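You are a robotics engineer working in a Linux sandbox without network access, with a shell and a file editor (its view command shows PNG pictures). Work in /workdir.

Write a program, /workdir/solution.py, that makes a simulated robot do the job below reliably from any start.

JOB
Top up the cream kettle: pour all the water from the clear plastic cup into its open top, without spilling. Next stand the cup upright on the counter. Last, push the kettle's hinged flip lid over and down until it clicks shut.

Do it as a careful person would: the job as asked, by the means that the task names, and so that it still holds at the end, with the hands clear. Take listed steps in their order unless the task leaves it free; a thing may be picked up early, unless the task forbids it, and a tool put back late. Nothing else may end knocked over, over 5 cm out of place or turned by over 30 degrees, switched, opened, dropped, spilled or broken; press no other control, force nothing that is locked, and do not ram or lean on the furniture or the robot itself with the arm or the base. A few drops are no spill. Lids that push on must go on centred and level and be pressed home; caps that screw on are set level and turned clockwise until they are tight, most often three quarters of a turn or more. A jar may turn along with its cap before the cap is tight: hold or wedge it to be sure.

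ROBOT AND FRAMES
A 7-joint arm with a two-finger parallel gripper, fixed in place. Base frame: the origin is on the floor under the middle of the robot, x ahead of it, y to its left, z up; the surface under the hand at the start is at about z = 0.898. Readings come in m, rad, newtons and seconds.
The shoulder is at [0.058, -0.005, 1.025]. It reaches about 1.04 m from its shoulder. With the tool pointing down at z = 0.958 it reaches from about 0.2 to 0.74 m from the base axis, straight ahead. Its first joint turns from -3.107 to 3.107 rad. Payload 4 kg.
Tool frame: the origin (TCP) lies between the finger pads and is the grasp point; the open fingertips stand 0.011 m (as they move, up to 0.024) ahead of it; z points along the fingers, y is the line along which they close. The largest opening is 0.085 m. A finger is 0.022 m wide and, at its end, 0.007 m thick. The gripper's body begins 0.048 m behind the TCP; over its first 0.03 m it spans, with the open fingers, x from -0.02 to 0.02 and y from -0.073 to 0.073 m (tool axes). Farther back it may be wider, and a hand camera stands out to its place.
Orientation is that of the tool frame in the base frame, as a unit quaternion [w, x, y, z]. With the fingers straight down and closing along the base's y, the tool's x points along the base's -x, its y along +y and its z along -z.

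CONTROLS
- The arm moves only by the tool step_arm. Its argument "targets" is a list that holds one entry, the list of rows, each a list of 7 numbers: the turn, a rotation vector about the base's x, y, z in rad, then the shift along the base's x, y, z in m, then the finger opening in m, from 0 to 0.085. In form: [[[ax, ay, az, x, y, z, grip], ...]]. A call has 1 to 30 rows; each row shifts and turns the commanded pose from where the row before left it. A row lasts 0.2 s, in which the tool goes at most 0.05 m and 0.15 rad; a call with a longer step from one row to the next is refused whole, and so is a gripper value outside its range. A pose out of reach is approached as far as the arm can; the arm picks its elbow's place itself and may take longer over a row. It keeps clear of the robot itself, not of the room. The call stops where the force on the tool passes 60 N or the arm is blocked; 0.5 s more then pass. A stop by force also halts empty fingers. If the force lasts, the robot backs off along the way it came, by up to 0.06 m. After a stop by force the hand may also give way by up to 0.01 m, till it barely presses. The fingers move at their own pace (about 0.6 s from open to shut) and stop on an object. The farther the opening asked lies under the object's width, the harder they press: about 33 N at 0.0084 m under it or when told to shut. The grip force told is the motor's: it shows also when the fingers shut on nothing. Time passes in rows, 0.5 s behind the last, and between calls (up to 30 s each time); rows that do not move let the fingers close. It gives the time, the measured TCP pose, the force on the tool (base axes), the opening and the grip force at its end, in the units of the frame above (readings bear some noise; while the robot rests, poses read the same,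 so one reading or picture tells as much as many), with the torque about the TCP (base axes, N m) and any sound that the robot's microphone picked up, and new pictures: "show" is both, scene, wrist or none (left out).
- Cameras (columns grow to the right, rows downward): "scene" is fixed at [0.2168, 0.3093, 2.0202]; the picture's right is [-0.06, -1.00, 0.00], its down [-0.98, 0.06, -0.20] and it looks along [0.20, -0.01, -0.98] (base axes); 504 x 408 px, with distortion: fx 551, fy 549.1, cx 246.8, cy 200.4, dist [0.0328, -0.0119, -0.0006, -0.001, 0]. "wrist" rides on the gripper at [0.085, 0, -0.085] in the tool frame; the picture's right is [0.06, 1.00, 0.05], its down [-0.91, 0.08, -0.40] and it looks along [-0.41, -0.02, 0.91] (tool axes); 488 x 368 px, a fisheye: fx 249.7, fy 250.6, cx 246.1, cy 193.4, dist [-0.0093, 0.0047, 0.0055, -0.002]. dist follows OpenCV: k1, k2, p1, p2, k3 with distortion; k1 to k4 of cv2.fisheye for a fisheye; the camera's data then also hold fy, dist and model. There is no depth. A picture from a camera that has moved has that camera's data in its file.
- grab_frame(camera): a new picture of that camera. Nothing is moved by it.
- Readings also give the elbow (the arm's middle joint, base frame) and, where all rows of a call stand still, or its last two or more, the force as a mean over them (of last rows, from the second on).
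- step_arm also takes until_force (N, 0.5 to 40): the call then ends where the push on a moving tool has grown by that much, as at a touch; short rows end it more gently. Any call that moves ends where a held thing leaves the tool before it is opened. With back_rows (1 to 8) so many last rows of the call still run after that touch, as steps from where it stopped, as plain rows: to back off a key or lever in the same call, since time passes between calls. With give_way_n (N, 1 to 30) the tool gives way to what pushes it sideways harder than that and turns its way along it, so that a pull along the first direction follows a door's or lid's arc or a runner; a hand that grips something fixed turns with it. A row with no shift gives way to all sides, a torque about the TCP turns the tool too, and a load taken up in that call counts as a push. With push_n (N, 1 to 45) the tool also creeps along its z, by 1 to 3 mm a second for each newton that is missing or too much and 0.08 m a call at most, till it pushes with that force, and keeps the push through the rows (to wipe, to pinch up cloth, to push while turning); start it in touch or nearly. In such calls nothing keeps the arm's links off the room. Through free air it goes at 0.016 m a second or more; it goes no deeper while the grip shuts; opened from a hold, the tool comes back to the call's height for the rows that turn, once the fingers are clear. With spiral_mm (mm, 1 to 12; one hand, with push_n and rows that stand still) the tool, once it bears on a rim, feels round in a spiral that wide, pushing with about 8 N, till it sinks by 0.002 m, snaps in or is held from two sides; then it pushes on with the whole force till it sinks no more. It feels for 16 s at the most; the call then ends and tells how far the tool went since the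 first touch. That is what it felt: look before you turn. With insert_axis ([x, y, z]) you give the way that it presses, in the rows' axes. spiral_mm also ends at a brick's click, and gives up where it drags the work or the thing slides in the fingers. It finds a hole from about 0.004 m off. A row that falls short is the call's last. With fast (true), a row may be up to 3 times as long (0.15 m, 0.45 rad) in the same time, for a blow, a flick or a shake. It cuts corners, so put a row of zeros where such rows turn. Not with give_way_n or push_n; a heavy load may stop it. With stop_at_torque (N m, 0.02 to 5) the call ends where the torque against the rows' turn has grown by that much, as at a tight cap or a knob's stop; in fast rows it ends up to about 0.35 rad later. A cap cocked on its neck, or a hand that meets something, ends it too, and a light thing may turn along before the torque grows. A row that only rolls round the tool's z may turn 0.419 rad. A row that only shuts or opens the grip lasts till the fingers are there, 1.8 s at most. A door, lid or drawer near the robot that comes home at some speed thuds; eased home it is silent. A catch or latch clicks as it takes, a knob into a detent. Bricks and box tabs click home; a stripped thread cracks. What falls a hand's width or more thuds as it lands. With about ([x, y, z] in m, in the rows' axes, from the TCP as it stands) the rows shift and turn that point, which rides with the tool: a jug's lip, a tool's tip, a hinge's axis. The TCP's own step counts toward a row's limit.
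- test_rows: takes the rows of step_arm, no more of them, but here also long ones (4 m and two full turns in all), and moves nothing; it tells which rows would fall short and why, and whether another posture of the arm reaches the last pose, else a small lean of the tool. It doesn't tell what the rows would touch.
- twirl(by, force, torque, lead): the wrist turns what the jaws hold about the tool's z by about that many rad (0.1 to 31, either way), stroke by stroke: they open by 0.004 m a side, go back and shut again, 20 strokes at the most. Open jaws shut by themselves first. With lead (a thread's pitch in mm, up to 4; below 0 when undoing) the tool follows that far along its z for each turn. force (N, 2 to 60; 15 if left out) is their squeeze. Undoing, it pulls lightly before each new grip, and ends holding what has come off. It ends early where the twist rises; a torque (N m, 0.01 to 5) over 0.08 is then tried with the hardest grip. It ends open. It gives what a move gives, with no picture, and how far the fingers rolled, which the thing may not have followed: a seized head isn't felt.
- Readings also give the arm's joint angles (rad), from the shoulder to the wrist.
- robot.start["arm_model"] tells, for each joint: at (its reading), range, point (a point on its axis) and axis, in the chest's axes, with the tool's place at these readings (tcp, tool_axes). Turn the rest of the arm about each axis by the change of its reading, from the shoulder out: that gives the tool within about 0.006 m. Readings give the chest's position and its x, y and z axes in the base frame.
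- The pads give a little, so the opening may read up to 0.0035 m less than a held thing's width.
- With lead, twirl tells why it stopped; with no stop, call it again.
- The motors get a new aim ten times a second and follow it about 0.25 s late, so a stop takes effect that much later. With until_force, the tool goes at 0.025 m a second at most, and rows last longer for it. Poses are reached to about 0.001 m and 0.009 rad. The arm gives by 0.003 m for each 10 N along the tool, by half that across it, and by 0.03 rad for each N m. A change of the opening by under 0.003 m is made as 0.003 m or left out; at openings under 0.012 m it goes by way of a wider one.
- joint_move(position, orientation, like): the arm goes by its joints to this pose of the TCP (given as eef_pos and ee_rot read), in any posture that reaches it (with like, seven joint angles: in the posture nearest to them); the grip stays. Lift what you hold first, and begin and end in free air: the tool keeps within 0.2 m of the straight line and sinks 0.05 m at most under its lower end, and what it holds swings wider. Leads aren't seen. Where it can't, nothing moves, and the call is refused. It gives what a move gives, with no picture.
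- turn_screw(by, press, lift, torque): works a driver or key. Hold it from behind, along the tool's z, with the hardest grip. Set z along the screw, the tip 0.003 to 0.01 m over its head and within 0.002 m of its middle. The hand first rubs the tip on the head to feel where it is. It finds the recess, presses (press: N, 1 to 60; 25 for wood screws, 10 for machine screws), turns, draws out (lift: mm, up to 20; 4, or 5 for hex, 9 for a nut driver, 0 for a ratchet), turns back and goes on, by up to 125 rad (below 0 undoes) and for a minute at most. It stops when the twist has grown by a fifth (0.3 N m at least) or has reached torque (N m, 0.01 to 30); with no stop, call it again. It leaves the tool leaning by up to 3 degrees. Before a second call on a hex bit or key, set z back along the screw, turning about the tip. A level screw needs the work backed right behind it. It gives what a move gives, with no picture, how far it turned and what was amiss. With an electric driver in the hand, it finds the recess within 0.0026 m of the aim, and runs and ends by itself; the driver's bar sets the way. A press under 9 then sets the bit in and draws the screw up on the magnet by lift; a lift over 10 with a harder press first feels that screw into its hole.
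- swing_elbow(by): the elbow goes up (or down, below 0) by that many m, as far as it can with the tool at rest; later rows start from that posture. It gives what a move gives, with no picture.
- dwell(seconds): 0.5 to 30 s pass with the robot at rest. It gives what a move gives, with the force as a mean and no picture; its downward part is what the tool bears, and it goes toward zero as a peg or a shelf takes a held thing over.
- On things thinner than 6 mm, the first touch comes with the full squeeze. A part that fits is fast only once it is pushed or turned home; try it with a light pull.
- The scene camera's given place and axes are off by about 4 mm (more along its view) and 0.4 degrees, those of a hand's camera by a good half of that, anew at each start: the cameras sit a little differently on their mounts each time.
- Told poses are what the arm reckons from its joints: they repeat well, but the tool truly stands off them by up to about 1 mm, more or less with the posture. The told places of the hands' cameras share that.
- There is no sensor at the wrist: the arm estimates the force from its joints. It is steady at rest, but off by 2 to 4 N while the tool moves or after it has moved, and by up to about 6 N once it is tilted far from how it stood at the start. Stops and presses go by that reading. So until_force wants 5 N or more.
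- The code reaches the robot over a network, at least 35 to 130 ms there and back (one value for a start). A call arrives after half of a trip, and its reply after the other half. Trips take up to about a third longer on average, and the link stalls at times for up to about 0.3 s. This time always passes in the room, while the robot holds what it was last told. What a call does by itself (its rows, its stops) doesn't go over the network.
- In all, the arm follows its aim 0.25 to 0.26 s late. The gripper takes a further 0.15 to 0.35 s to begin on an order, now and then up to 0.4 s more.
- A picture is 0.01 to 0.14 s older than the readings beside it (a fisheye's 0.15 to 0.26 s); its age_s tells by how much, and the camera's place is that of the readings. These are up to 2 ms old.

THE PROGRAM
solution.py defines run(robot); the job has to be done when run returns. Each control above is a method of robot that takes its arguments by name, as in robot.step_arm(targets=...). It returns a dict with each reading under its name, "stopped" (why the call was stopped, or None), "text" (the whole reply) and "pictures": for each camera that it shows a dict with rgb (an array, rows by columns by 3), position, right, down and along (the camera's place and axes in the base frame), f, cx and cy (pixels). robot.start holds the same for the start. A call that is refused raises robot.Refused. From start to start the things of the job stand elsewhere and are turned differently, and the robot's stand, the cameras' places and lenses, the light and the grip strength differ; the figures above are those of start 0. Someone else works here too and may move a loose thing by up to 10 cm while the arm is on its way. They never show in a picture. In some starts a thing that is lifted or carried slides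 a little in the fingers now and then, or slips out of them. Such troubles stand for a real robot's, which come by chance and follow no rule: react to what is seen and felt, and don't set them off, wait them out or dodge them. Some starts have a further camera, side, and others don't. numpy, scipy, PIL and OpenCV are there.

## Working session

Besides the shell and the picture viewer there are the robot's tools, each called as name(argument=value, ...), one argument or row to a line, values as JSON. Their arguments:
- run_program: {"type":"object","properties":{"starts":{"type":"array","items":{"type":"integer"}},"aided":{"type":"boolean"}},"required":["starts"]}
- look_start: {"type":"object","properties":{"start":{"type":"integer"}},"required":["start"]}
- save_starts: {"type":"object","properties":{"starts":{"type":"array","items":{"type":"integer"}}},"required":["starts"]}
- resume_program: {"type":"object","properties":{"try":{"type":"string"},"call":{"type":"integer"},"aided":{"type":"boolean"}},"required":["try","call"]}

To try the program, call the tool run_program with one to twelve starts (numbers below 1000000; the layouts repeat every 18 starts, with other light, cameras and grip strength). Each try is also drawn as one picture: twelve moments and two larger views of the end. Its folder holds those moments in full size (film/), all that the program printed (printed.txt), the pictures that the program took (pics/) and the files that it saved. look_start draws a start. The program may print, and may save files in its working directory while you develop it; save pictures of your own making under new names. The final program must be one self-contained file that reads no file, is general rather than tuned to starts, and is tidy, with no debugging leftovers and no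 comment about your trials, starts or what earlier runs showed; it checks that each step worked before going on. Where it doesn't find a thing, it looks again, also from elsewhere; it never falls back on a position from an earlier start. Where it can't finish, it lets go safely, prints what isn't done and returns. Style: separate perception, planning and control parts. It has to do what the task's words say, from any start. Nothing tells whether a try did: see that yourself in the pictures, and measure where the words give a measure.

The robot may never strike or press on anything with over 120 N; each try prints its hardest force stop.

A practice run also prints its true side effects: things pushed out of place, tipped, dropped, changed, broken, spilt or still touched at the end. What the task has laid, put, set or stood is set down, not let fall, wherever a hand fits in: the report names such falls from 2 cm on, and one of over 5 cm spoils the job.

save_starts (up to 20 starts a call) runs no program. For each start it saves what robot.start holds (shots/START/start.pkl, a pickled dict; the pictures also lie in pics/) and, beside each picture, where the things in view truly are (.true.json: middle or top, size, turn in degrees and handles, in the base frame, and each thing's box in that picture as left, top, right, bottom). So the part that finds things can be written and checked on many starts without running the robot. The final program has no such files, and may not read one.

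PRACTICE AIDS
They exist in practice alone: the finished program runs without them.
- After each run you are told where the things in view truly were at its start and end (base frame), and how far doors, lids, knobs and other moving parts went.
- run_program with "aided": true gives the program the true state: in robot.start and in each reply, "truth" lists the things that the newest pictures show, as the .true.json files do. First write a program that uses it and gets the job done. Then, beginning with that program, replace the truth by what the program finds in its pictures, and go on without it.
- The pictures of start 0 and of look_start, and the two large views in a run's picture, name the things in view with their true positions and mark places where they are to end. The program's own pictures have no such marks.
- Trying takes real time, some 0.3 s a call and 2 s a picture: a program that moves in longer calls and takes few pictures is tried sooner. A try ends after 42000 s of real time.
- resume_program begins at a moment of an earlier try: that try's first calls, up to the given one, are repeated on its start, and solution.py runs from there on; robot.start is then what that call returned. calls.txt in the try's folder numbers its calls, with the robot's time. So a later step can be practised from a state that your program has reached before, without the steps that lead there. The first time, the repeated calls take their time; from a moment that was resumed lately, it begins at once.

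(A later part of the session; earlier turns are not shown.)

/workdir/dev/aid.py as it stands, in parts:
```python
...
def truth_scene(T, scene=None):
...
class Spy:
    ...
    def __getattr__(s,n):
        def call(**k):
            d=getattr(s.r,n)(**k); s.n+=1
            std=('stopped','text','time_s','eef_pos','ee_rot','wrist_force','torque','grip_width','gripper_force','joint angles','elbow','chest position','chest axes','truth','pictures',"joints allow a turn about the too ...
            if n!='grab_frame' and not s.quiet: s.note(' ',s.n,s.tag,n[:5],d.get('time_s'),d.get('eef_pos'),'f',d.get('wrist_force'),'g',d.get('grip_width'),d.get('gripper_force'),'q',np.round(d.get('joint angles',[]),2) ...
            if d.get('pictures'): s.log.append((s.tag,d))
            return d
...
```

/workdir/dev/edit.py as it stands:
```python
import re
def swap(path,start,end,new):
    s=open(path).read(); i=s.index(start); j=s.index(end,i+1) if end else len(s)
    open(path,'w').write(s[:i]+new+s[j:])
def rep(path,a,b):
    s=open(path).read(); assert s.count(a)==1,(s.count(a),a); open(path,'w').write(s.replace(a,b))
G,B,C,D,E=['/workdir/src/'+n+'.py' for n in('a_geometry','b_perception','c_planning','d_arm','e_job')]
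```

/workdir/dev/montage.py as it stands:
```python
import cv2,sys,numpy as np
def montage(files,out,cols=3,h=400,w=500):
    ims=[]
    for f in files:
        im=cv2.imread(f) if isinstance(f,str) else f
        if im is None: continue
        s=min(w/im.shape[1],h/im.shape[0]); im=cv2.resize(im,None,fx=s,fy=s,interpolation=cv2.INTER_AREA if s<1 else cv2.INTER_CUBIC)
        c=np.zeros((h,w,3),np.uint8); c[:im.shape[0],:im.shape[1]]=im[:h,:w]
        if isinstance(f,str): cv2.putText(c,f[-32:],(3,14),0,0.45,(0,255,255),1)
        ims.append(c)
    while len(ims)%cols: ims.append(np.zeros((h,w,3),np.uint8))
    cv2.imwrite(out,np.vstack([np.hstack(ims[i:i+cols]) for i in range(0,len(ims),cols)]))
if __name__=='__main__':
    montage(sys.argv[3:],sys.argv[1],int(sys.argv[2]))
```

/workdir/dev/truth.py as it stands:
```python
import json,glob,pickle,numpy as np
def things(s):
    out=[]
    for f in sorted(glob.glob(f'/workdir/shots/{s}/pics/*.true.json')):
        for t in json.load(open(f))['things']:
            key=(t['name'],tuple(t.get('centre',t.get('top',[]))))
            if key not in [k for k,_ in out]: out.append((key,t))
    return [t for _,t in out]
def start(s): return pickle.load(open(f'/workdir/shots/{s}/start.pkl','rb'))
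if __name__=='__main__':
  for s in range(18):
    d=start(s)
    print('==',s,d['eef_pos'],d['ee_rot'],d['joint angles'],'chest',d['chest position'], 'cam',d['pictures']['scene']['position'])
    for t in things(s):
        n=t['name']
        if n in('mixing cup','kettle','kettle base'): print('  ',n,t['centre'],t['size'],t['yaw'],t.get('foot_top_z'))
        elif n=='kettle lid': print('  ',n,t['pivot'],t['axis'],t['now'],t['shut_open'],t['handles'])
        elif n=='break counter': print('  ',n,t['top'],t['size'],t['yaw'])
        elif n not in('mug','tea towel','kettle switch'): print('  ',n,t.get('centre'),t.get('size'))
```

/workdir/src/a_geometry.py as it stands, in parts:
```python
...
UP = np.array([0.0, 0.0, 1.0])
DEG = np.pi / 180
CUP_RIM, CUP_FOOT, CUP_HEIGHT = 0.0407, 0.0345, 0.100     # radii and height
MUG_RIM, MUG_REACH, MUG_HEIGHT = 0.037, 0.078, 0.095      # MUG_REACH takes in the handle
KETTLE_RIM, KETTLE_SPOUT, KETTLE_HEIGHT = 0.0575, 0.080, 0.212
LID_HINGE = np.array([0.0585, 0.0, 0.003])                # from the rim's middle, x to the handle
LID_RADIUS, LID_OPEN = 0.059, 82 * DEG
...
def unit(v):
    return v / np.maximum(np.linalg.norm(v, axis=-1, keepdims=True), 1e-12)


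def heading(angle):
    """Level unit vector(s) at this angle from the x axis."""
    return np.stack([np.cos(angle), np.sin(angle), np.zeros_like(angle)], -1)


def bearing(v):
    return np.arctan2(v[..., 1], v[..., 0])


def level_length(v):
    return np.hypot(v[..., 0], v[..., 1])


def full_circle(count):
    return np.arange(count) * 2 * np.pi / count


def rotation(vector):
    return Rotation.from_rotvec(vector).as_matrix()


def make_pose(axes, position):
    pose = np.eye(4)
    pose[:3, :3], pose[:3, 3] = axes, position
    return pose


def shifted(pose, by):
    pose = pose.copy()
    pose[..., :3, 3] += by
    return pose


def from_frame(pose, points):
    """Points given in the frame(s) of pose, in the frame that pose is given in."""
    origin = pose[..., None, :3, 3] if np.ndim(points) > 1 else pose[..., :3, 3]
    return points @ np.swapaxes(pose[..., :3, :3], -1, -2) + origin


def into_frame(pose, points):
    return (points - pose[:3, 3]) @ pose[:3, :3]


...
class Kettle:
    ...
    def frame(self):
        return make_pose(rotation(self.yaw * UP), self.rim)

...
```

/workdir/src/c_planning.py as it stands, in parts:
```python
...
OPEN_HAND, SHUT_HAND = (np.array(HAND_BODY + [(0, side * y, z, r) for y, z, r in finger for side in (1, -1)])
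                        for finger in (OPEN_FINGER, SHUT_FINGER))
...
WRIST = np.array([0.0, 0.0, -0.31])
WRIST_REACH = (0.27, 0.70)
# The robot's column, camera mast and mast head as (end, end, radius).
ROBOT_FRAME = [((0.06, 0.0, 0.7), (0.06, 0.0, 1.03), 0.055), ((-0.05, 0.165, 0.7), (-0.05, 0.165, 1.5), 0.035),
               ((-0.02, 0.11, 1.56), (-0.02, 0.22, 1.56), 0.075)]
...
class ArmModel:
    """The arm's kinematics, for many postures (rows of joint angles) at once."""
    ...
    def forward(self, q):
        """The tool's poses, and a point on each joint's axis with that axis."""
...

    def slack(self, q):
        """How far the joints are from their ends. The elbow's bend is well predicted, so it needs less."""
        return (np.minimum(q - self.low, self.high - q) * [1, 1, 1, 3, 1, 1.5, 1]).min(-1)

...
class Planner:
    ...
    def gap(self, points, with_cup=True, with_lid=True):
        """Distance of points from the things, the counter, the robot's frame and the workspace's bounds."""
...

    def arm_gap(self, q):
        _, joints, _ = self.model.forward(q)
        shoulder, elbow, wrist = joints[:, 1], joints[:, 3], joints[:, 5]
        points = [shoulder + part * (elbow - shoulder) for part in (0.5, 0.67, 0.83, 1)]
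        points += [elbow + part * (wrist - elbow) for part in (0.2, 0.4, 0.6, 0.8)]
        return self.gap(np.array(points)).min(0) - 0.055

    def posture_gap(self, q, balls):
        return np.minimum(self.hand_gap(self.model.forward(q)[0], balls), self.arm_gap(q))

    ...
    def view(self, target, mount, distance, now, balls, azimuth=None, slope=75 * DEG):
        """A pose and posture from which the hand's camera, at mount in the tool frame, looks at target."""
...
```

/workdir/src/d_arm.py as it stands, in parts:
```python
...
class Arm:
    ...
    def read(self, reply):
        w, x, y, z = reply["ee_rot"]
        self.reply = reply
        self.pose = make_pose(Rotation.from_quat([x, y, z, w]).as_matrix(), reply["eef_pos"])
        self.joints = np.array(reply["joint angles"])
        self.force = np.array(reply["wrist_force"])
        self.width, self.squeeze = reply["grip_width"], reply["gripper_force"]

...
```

View /workdir/dev/z.png

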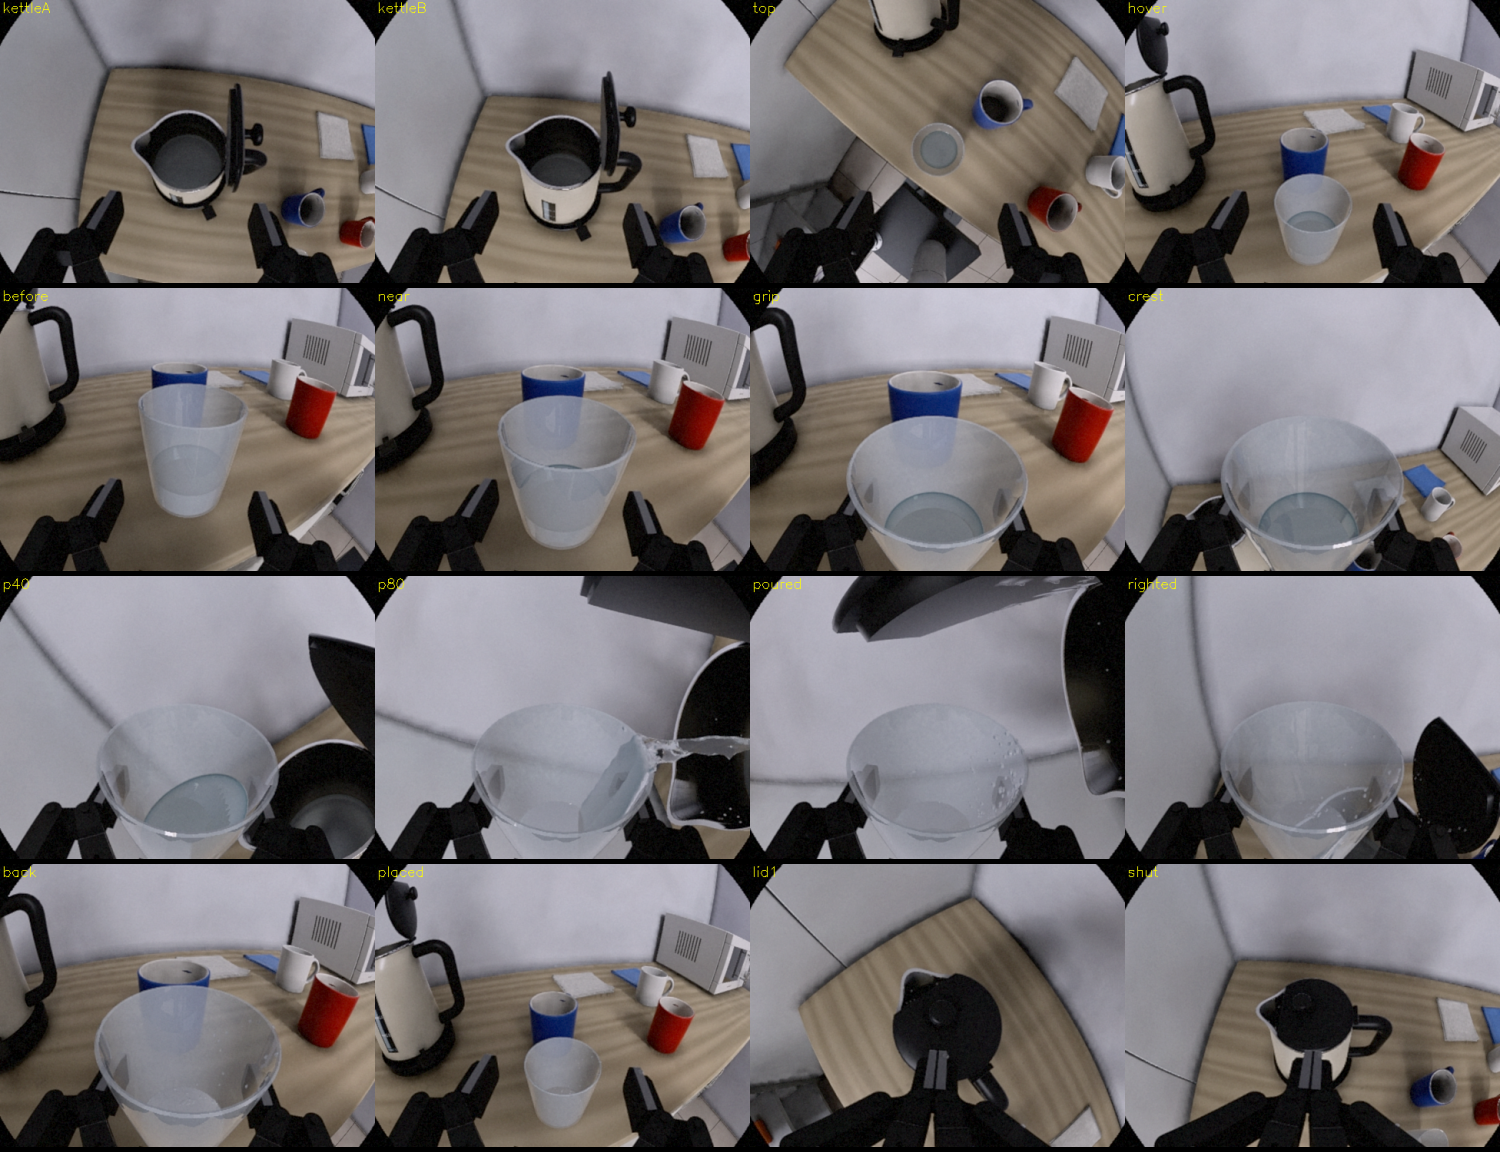

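```bash
cd /workdir/src && cat > b_perception.py <<'E'

# ======================================================================================
# Perception
# ======================================================================================

class View:
    """A picture with its camera. Pixels that show the robot (given as balls) count as unseen."""

    def __init__(self, picture, balls=(), correction=0.0):
        self.picture = picture
        axes = np.column_stack([picture["right"], picture["down"], picture["along"]])
        self.position = np.asarray(picture["position"]) + correction
        self.pose = make_pose(axes, self.position)
        rgb = cv2.GaussianBlur(np.asarray(picture["rgb"], np.float32), (0, 0), 1.0)
        tones = np.log(rgb / max(float(np.median(rgb)), 1.0) + 0.25)
        light, blue = tones.mean(2), tones[..., 2] - tones[..., 0]
        light[self.unseen(balls)] = np.nan
        (light_v, light_u), (blue_v, blue_u) = np.gradient(light), np.gradient(blue)
        self.tones = np.dstack([light, blue + 0 * light])
        self.slopes = np.dstack([light_u, blue_u, light_v, blue_v])
        self.bends = np.dstack([cv2.Sobel(light, -1, du, dv) / 4 for du, dv in ((2, 0), (1, 1), (0, 2))])

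    def unseen(self, balls):
        picture = self.picture
        rows, columns = np.indices(np.shape(picture["rgb"])[:2])
        mask = np.zeros(rows.shape, np.uint8)
        if picture.get("model") == "fisheye":
            mask[np.hypot(columns - picture["cx"], rows - picture["cy"]) > picture["f"]] = 1
        for *centre, radius in balls:
            ray = centre - self.position
            side = unit(np.cross(ray, self.pose[:3, 0]))
            edge = centre + radius * heading(full_circle(16))[:, :2] @ [side, np.cross(unit(ray), side)]
            pixels = self.project(edge)
            pixels = pixels[np.isfinite(pixels[:, 0])]
            if len(pixels) > 2 and np.linalg.norm(ray) > 1.5 * radius:
                cv2.fillPoly(mask, [np.round(pixels).astype(np.int32)], 1)
        return mask > 0

    def project(self, points):
        picture = self.picture
        x, y, z = np.moveaxis(into_frame(self.pose, points).astype(np.float32), -1, 0)
        k = [float(value) for value in picture.get("dist", [0] * 5)]
        if picture.get("model") == "fisheye":
            radius = np.hypot(x, y) + 1e-9
            angle = np.arctan2(radius, z)
            square = np.where(angle < 1.4, angle ** 2, np.nan)
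            scale = angle / radius * (1 + square * (k[0] + square * (k[1] + square * (k[2] + square * k[3]))))
            u, v = x * scale, y * scale
        else:
            z = np.where(z > 0.8 * np.hypot(x, y), z, np.nan)
            x, y = x / z, y / z
            square = x * x + y * y
            scale = 1 + square * (k[0] + square * (k[1] + square * k[4])) + 2 * (k[2] * y + k[3] * x)
            u, v = x * scale + k[3] * square, y * scale + k[2] * square
        return np.stack([picture["f"] * u + picture["cx"], picture.get("fy", picture["f"]) * v + picture["cy"]], -1)

    @staticmethod
    def sample(image, pixels):
        """The image's channels at the pixels; NaN where nothing is seen."""
        count = pixels.size // 2
        table = np.resize(np.nan_to_num(pixels, nan=-9.0).astype(np.float32), (count // 1024 + 1, 1024, 2))
        values = cv2.remap(image, table, None, cv2.INTER_LINEAR, borderValue=(np.nan,) * 4)
        return values.reshape(-1, image.shape[2])[:count].T.reshape(-1, *pixels.shape[:-1])

    def tone(self, points):
        """Lightness and blueness, both logarithmic, where the points appear."""
        return self.sample(self.tones, self.project(points))

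    def darkness(self, points):
        return np.clip((-0.05 - self.tone(points)[0]) / 0.3, 0, 1)

    def trace(self, curve):
        pixels = self.project(curve)
        along = unit(np.gradient(pixels, axis=-2))
        return pixels, -along[..., 1], along[..., 0]

    def line(self, curve):
        """How much of a thin bright line there is at each point of a curve."""
        pixels, u, v = self.trace(curve)
        uu, uv, vv = self.sample(self.bends, pixels)
        return -(uu * u * u + 2 * uv * u * v + vv * v * v)

    def edge(self, curve):
        """How steeply lightness and blueness rise inward across a curve that is seen anticlockwise."""
        pixels, u, v = self.trace(curve)
        slopes = self.sample(self.slopes, pixels)
        return -(slopes[:2] * u + slopes[2:] * v)


def saturate(values, scale):
    return values / (np.abs(values) + scale)


def seen_mean(values):
    """The mean over the last axis of what is seen; it fades to 0 where little is."""
    return np.nansum(values, -1) / np.maximum(np.isfinite(values).sum(-1), 0.6 * values.shape[-1])


def pooled(values):
    """One score from those of several views; a view that doesn't show the place gives NaN."""
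    values = np.array(values)
    return np.nansum(values, 0) / (np.isfinite(values).sum(0) + 0.3)


def where_seen(view, poses, score):
    return np.where(np.isfinite(view.tone(poses[:, :3, 3])[0]), score, np.nan)


def varied(pose, changes):
    """Copies of a pose, each shifted and turned in its own frame by a row of six numbers."""
    steps = np.tile(np.eye(4), (len(changes), 1, 1))
    steps[:, :3, 3], steps[:, :3, :3] = changes[:, :3], rotation(changes[:, 3:])
    return pose @ steps


def best_fit(match, pose, spread, tries=3000):
    """The pose, within about spread (six numbers) of the given one, that matches best; and its score."""
    random = np.random.default_rng(0)
    spread = np.array(spread, float)
    changes = np.vstack([np.zeros(6), random.uniform(-1, 1, (tries, 6)) * spread])
    for size in np.geomspace(0.2, 0.01, 9):
        leaders = changes[np.argsort(-np.nan_to_num(match(varied(pose, changes))))[:20]]
        parents, one, other = leaders[random.integers(20, size=(3, 400))]
        children = parents + 0.5 * (one - other) * random.random((400, 1)) + random.normal(size=(400, 6)) * size * spread
        changes = np.vstack([leaders, np.clip(children, -1.3 * spread, 1.3 * spread)])
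    poses = varied(pose, changes)
    scores = np.nan_to_num(match(poses))
    return poses[np.argmax(scores)], scores.max()


def best_places(match, height, step, count, near=None):
    """The best distinct upright poses at a height, all over the robot's reach or near a place."""
    centre, reach = (np.zeros(3), 0.95) if near is None else (near, 0.16)
    offsets = np.arange(-reach, reach, step)
    places = np.array([(centre[0] + x, centre[1] + y, height) for x in offsets for y in offsets])
    places = places[(level_length(places - centre) < reach) & (level_length(places) > 0.24) & (places[:, 0] > -0.1)]
    poses = shifted(np.tile(np.eye(4), (len(places), 1, 1)), places)
    scores = np.concatenate([match(part) for part in np.array_split(poses, len(poses) // 4000 + 1)])
    found = []
    for _ in range(count):
        found.append(poses[np.argmax(scores)])
        scores[level_length(places - found[-1][:3, 3]) < 0.06] = -np.inf
    return found


def ring(radius, height, count):
    return heading(full_circle(count)) * radius + height * UP


def facing(view, poses):
    """The poses turned about their z so that x points to the camera, and the camera's place in them."""
    camera = np.einsum("ni,nij->nj", view.position - poses[:, :3, 3], poses[:, :3, :3])
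    return varied(poses, bearing(camera)[:, None] * np.eye(6)[5]), level_length(camera), camera[:, 2]


def flanks(view, poses, top, foot, depth):
    """The outline of a beaker under its rim: left side, foot and right side, anticlockwise."""
    poses, away, above = facing(view, poses)
    ratio = (top + (top - foot) * above / depth) / np.maximum(away, 1e-6)
    limit = np.arccos(np.where(ratio < 0.9, ratio, np.nan))[:, None]
    down = np.linspace(0.15, 0.9, 8)
    parts = np.r_[down, np.ones(8), down[::-1]]
    angles = limit * np.r_[-np.ones(8), np.linspace(-0.9, 0.9, 8), np.ones(8)]
    return from_frame(poses, heading(angles) * (top + (foot - top) * parts[:, None]) - UP * depth * parts[:, None])


def cup_outline_match(view, poses):
    """How well the cup's thin bright rim and its sides lie on lines and edges of the picture."""
    rim = seen_mean(saturate(view.line(from_frame(poses, ring(CUP_RIM, 0, 64))), 0.015))
    light, blue = view.edge(flanks(view, poses, CUP_RIM + 0.0003, CUP_FOOT, CUP_HEIGHT))
    sides = saturate(np.maximum(light + blue, 0), 0.04)
    weight = np.isfinite(sides).mean(-1) / 3
    return (1 - weight) * rim + weight * seen_mean(sides)


def cup_likeness(view, poses):
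    """How much a place looks like the cup: a pale, slightly blue beaker with nothing dark in it."""
    turned = facing(view, poses)[0]
    far_rim = from_frame(turned, heading(np.linspace(60, 300, 14) * DEG) * CUP_RIM)
    edges = [view.edge(curve)[1] for curve in (far_rim, flanks(view, poses, CUP_RIM, CUP_FOOT, CUP_HEIGHT))]
    inside = from_frame(turned, np.vstack([ring(0.024, height, 5) for height in (0, -0.04, -0.07)]))
    light, blue = view.tone(inside)
    uneven = seen_mean(np.abs(light - seen_mean(light)[:, None]) + np.abs(blue - seen_mean(blue)[:, None]))
    around = view.tone(from_frame(turned, ring(0.075, -0.03, 10)))[1]
    tint = np.clip(seen_mean(blue) - seen_mean(around), -0.3, 0.3)
    return where_seen(view, poses, seen_mean(saturate(np.hstack(edges), 0.03)) + tint - 1.5 * uneven)


def mug_likeness(view, poses):
    """How much a place looks like a mug: a bright rim, and sharp edges down its sides."""
    rim = seen_mean(saturate(view.line(from_frame(poses, ring(MUG_RIM, 0, 24))), 0.05))
    light, blue = view.edge(flanks(view, poses, MUG_RIM + 0.002, MUG_RIM + 0.001, MUG_HEIGHT))
    sides = saturate(np.hypot(light, blue), 0.08)
    weight = np.isfinite(sides).mean(-1) / 3
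    return where_seen(view, poses, (1 - weight) * rim + weight * seen_mean(sides))


def kettle_likeness(view, poses):
    """How much a place looks like the kettle: a dark top over a light body on a dark round base."""
    turned = facing(view, poses)[0]
    front, half = heading(np.linspace(-60, 60, 5) * DEG), heading(np.linspace(-95, 95, 9) * DEG)
    top, body, base, counter = (seen_mean(view.darkness(from_frame(turned, points))) for points in (
        np.vstack([ring(0.044, 0, 10), ring(0.02, 0, 4)]),
        np.vstack([front * (0.06 + 0.1 * depth) - UP * depth for depth in (0.04, 0.09, 0.14)]),
        half * 0.086 + UP * (0.013 - KETTLE_HEIGHT), half * 0.112 - UP * KETTLE_HEIGHT))
    return where_seen(view, poses, np.sqrt((0.15 + 0.85 * top) * (1 - body) * base * (1 - counter)))


def kettle_rim():
    """The middle line of the kettle's rim, with its spout, but for the part that the lid hides."""
    angles = np.linspace(45, 315, 70) * DEG
    spout = (KETTLE_SPOUT - KETTLE_RIM) * np.exp(-(np.abs(angles - np.pi) / (17 * DEG)) ** 1.6)
    return heading(angles) * (KETTLE_RIM + spout[:, None])


def lid_face(angle):
    """Points on the lid, in the kettle's frame."""
    points = np.vstack([ring(0.046, 0, 12), ring(0.025, 0, 5)]) + [-LID_RADIUS, 0, 0.002]
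    return points @ rotation([0.0, angle, 0.0]).T + LID_HINGE


def kettle_rim_match(view, poses):
    return seen_mean(saturate(view.line(from_frame(poses, kettle_rim())), 0.1)
                     + saturate(-view.edge(from_frame(poses, 0.955 * kettle_rim()))[0], 0.15)) / 2


def kettle_turn_match(view, poses):
    """As kettle_likeness, and with the black handle, the open lid and the spout in their places."""
    handle = np.array([(0.085, 0, -0.014), (0.1, 0, -0.014), (0.115, 0, -0.02), (0.123, 0, -0.04),
                       (0.126, 0, -0.07), (0.128, 0, -0.1), (0.125, 0, -0.135), (0.105, 0, -0.15)])
    dark = sum(seen_mean(view.darkness(from_frame(poses, points))) for points in (handle, lid_face(LID_OPEN)))
    return (2 * kettle_likeness(view, poses) + dark + kettle_rim_match(view, poses)) / 5


def in_all(views, match):
    return lambda poses: pooled([match(view, poses) for view in views])


def find_kettle(views, counter, near=None):
    """The open kettle to within a centimetre or so."""
    places = best_places(in_all(views, kettle_likeness), counter + KETTLE_HEIGHT, 0.009, 2, near)
    fits = [best_fit(in_all(views, kettle_turn_match), place, [0.015, 0.015, 0.015, 0, 0, np.pi]) for place in places]
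    pose, score = max(fits, key=lambda fit: fit[1])
    return Kettle(pose[:3, 3], bearing(pose[:3, 0])), [f[1] for f in fits]


def find_beakers(views, likeness, height, count, near=None):
    """The likeliest rims of cups or mugs, as (score, middle)."""
    match = in_all(views, likeness)
    fits = [best_fit(match, place, [0.01, 0.01, 0.012, 0, 0, 0], 300) for place in best_places(match, height, 0.005, count, near)]
    return sorted(((score, pose[:3, 3]) for pose, score in fits), key=lambda fit: -fit[0])

E
cd ../dev && python3 - <<'X'
from edit import *
rep(C,'''    def slack(self, q):''','''    def links(self, q):
        """Points along the upper arm and the forearm."""
        joints = self.forward(q)[1]
        shoulder, elbow, wrist = joints[:, 1], joints[:, 3], joints[:, 5]
        return np.concatenate([np.linspace(shoulder, elbow, 8), np.linspace(elbow, wrist, 7)[1:-1]])

    def balls(self, q, pose, hand):
        """The whole arm, in one posture, as balls in the base frame."""
        return np.vstack([np.column_stack([from_frame(pose, hand[:, :3]), hand[:, 3]]),
                          [(*point, ARM_RADIUS) for point in self.links(q[None])[:, 0]]])

    def slack(self, q):''')
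swap(C,'    def arm_gap','    def posture_gap','''    def arm_gap(self, q):
        return self.gap(self.model.links(q)[3:]).min(0) - ARM_RADIUS

''')
rep(C,'WRIST_REACH = (0.27, 0.70)\n','WRIST_REACH = (0.27, 0.70)\nARM_RADIUS = 0.055\n')
X
cat > load.py <<'E'
import sys,time,glob
from truth import *
from montage import montage
for f in ['a_geometry','b_perception','c_planning','d_arm']: exec(compile(open(f'/workdir/src/{f}.py').read(),f'/workdir/src/{f}.py','exec'))
exec(open('/workdir/dev/aid.py').read())
np.set_printoptions(precision=2,suppress=True,linewidth=200)
def pose_of(d):
    w,x,y,z=d['ee_rot']; return make_pose(Rotation.from_quat([x,y,z,w]).as_matrix(),d['eef_pos'])
def start_views(d):
    b=ArmModel(d).balls(np.array(d['joint angles']),pose_of(d),OPEN_HAND)
    return [View(p,b) for p in d['pictures'].values()]
def wrap(a): return (a+np.pi)%(2*np.pi)-np.pi
def mm(v): return str(np.round(np.array(v)*1000,1).tolist()).replace(' ','')
E
cat > t.py <<'E'
from load import *
for s in range(36):
    d=start(s); sc=truth_scene(things(s)); V=start_views(d); t=time.time()
    k,ks=find_kettle(V,0.9); t1=time.time()
    cs=find_beakers(V,cup_likeness,1.0,3); t2=time.time()
    print(s,len(V),'K',mm(k.rim-sc.kettle.rim),'%.0f'%(wrap(k.yaw-sc.kettle.yaw)/DEG),np.array(ks),'C',' '.join('%.2f/%.0f'%(a,1000*level_length(b-sc.cup)) for a,b in cs),'%.1f %.1f'%(t1-t,t2-t1))
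E
python3 t.py
```

```text
0 2 K [-4.7,-1.2,21.5] -1 [0.67 0.48] C 0.67/3 0.38/350 0.25/464 0.5 0.8
1 3 K [-10.9,6.9,13.5] 1 [0.61 0.49] C 0.66/4 0.58/634 0.39/759 0.6 1.1
2 3 K [-0.8,0.2,1.9] 1 [0.71 0.27] C 0.64/1 0.18/336 0.14/560 0.6 1.2
3 3 K [-3.7,2.1,-4.0] 1 [0.54 0.49] C 0.66/5 0.54/694 0.52/673 0.6 1.1
4 2 K [1.7,12.9,-9.1] -1 [0.65 0.33] C 0.55/3 0.44/626 0.43/612 0.4 0.8
5 3 K [3.3,2.8,1.9] -2 [0.63 0.37] C 0.56/8 0.46/620 0.25/450 0.7 1.2
6 3 K [-0.9,-4.1,-2.0] 0 [0.68 0.43] C 0.63/6 0.59/617 0.49/662 0.6 1.2
7 3 K [-0.1,5.9,0.1] -1 [0.67 0.46] C 0.57/2 0.55/570 0.51/545 0.6 1.1
8 3 K [-3.6,-3.0,7.1] -1 [0.74 0.46] C 0.71/5 0.55/508 0.47/519 0.6 1.2
9 3 K [3.8,2.7,6.1] 1 [0.7  0.48] C 0.55/6 0.35/417 0.19/579 0.6 1.2
10 3 K [-1.8,-9.5,10.7] 3 [0.62 0.52] C 0.53/4 0.52/332 0.42/176 0.7 1.2
11 3 K [2.2,-2.5,3.7] -1 [0.7  0.39] C 0.62/3 0.12/566 0.11/332 0.7 1.3
12 3 K [-0.9,1.0,2.9] -0 [0.67 0.47] C 0.62/2 0.54/590 0.43/631 0.7 1.3
13 3 K [-6.2,5.2,12.0] 2 [0.43 0.58] C 0.55/571 0.54/8 0.33/445 0.7 1.4
14 2 K [-0.6,-2.3,25.0] -1 [0.64 0.49] C 0.63/4 0.41/178 0.21/313 0.5 0.9
15 2 K [-4.2,9.4,5.3] -1 [0.62 0.48] C 0.73/6 0.34/501 0.28/236 0.5 0.9
16 2 K [1.1,5.5,-0.9] -1 [0.62 0.44] C 0.61/3 0.27/584 0.23/167 0.5 0.9
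17 3 K [6.7,-9.2,10.5] -0 [0.39 0.65] C 0.49/3 0.33/468 0.28/432 0.7 1.4
18 2 K [-0.4,-1.0,5.5] -1 [0.68 0.28] C 0.74/3 0.35/122 0.35/355 0.5 0.9
19 3 K [-35.6,7.9,26.5] 4 [0.64 0.49] C 0.65/2 0.35/600 0.34/783 0.7 1.4
20 3 K [-0.2,8.1,-1.3] 1 [0.64 0.45] C 0.53/7 0.48/464 0.41/488 0.8 1.4
21 3 K [-1.5,1.7,-3.2] -0 [0.67 0.45] C 0.56/2 0.38/672 0.19/200 0.8 1.3
22 3 K [-2.4,11.7,-15.2] 3 [0.63 0.49] C 0.57/609 0.55/3 0.18/369 0.7 1.3
23 3 K [-5.7,0.4,6.8] -1 [0.7 0.5] C 0.68/3 0.51/645 0.46/615 0.7 1.2
24 2 K [1.5,-6.6,23.0] 0 [0.65 0.37] C 0.47/4 0.25/238 0.23/320 0.4 0.8
25 3 K [-0.6,2.8,2.1] -0 [0.7  0.44] C 0.65/2 0.31/640 0.28/676 0.7 1.3
26 3 K [3.0,2.1,8.4] 1 [0.72 0.33] C 0.58/3 0.26/493 0.21/414 0.7 1.3
27 3 K [-6.7,8.5,16.9] 3 [0.66 0.42] C 0.57/475 0.47/520 0.47/4 0.7 1.3
28 3 K [7.5,7.6,-3.8] 2 [0.68 0.37] C 0.62/6 0.44/333 0.42/310 0.7 1.4
29 3 K [-13.7,7.9,9.6] 4 [0.62 0.35] C 0.54/3 0.26/422 0.22/374 0.7 1.3
30 3 K [-3.9,3.3,-1.0] 0 [0.65 0.33] C 0.60/5 0.35/565 0.21/543 0.7 1.2
31 3 K [-0.6,7.2,3.7] -1 [0.66 0.32] C 0.60/5 0.43/558 0.29/589 0.7 1.2
32 2 K [-1.6,-9.9,27.1] -2 [0.62 0.42] C 0.63/186 0.54/5 0.26/315 0.5 0.8
33 3 K [1.3,1.5,13.8] 3 [0.66 0.42] C 0.68/4 0.40/706 0.31/994 0.6 1.2
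34 2 K [2.2,8.9,3.4] -2 [0.71 0.38] C 0.74/10 0.26/597 0.23/199 0.5 0.8
35 2 K [-8.7,0.3,10.5] -1 [0.67 0.33] C 0.67/2 0.39/545 0.36/532 0.4 0.8
```

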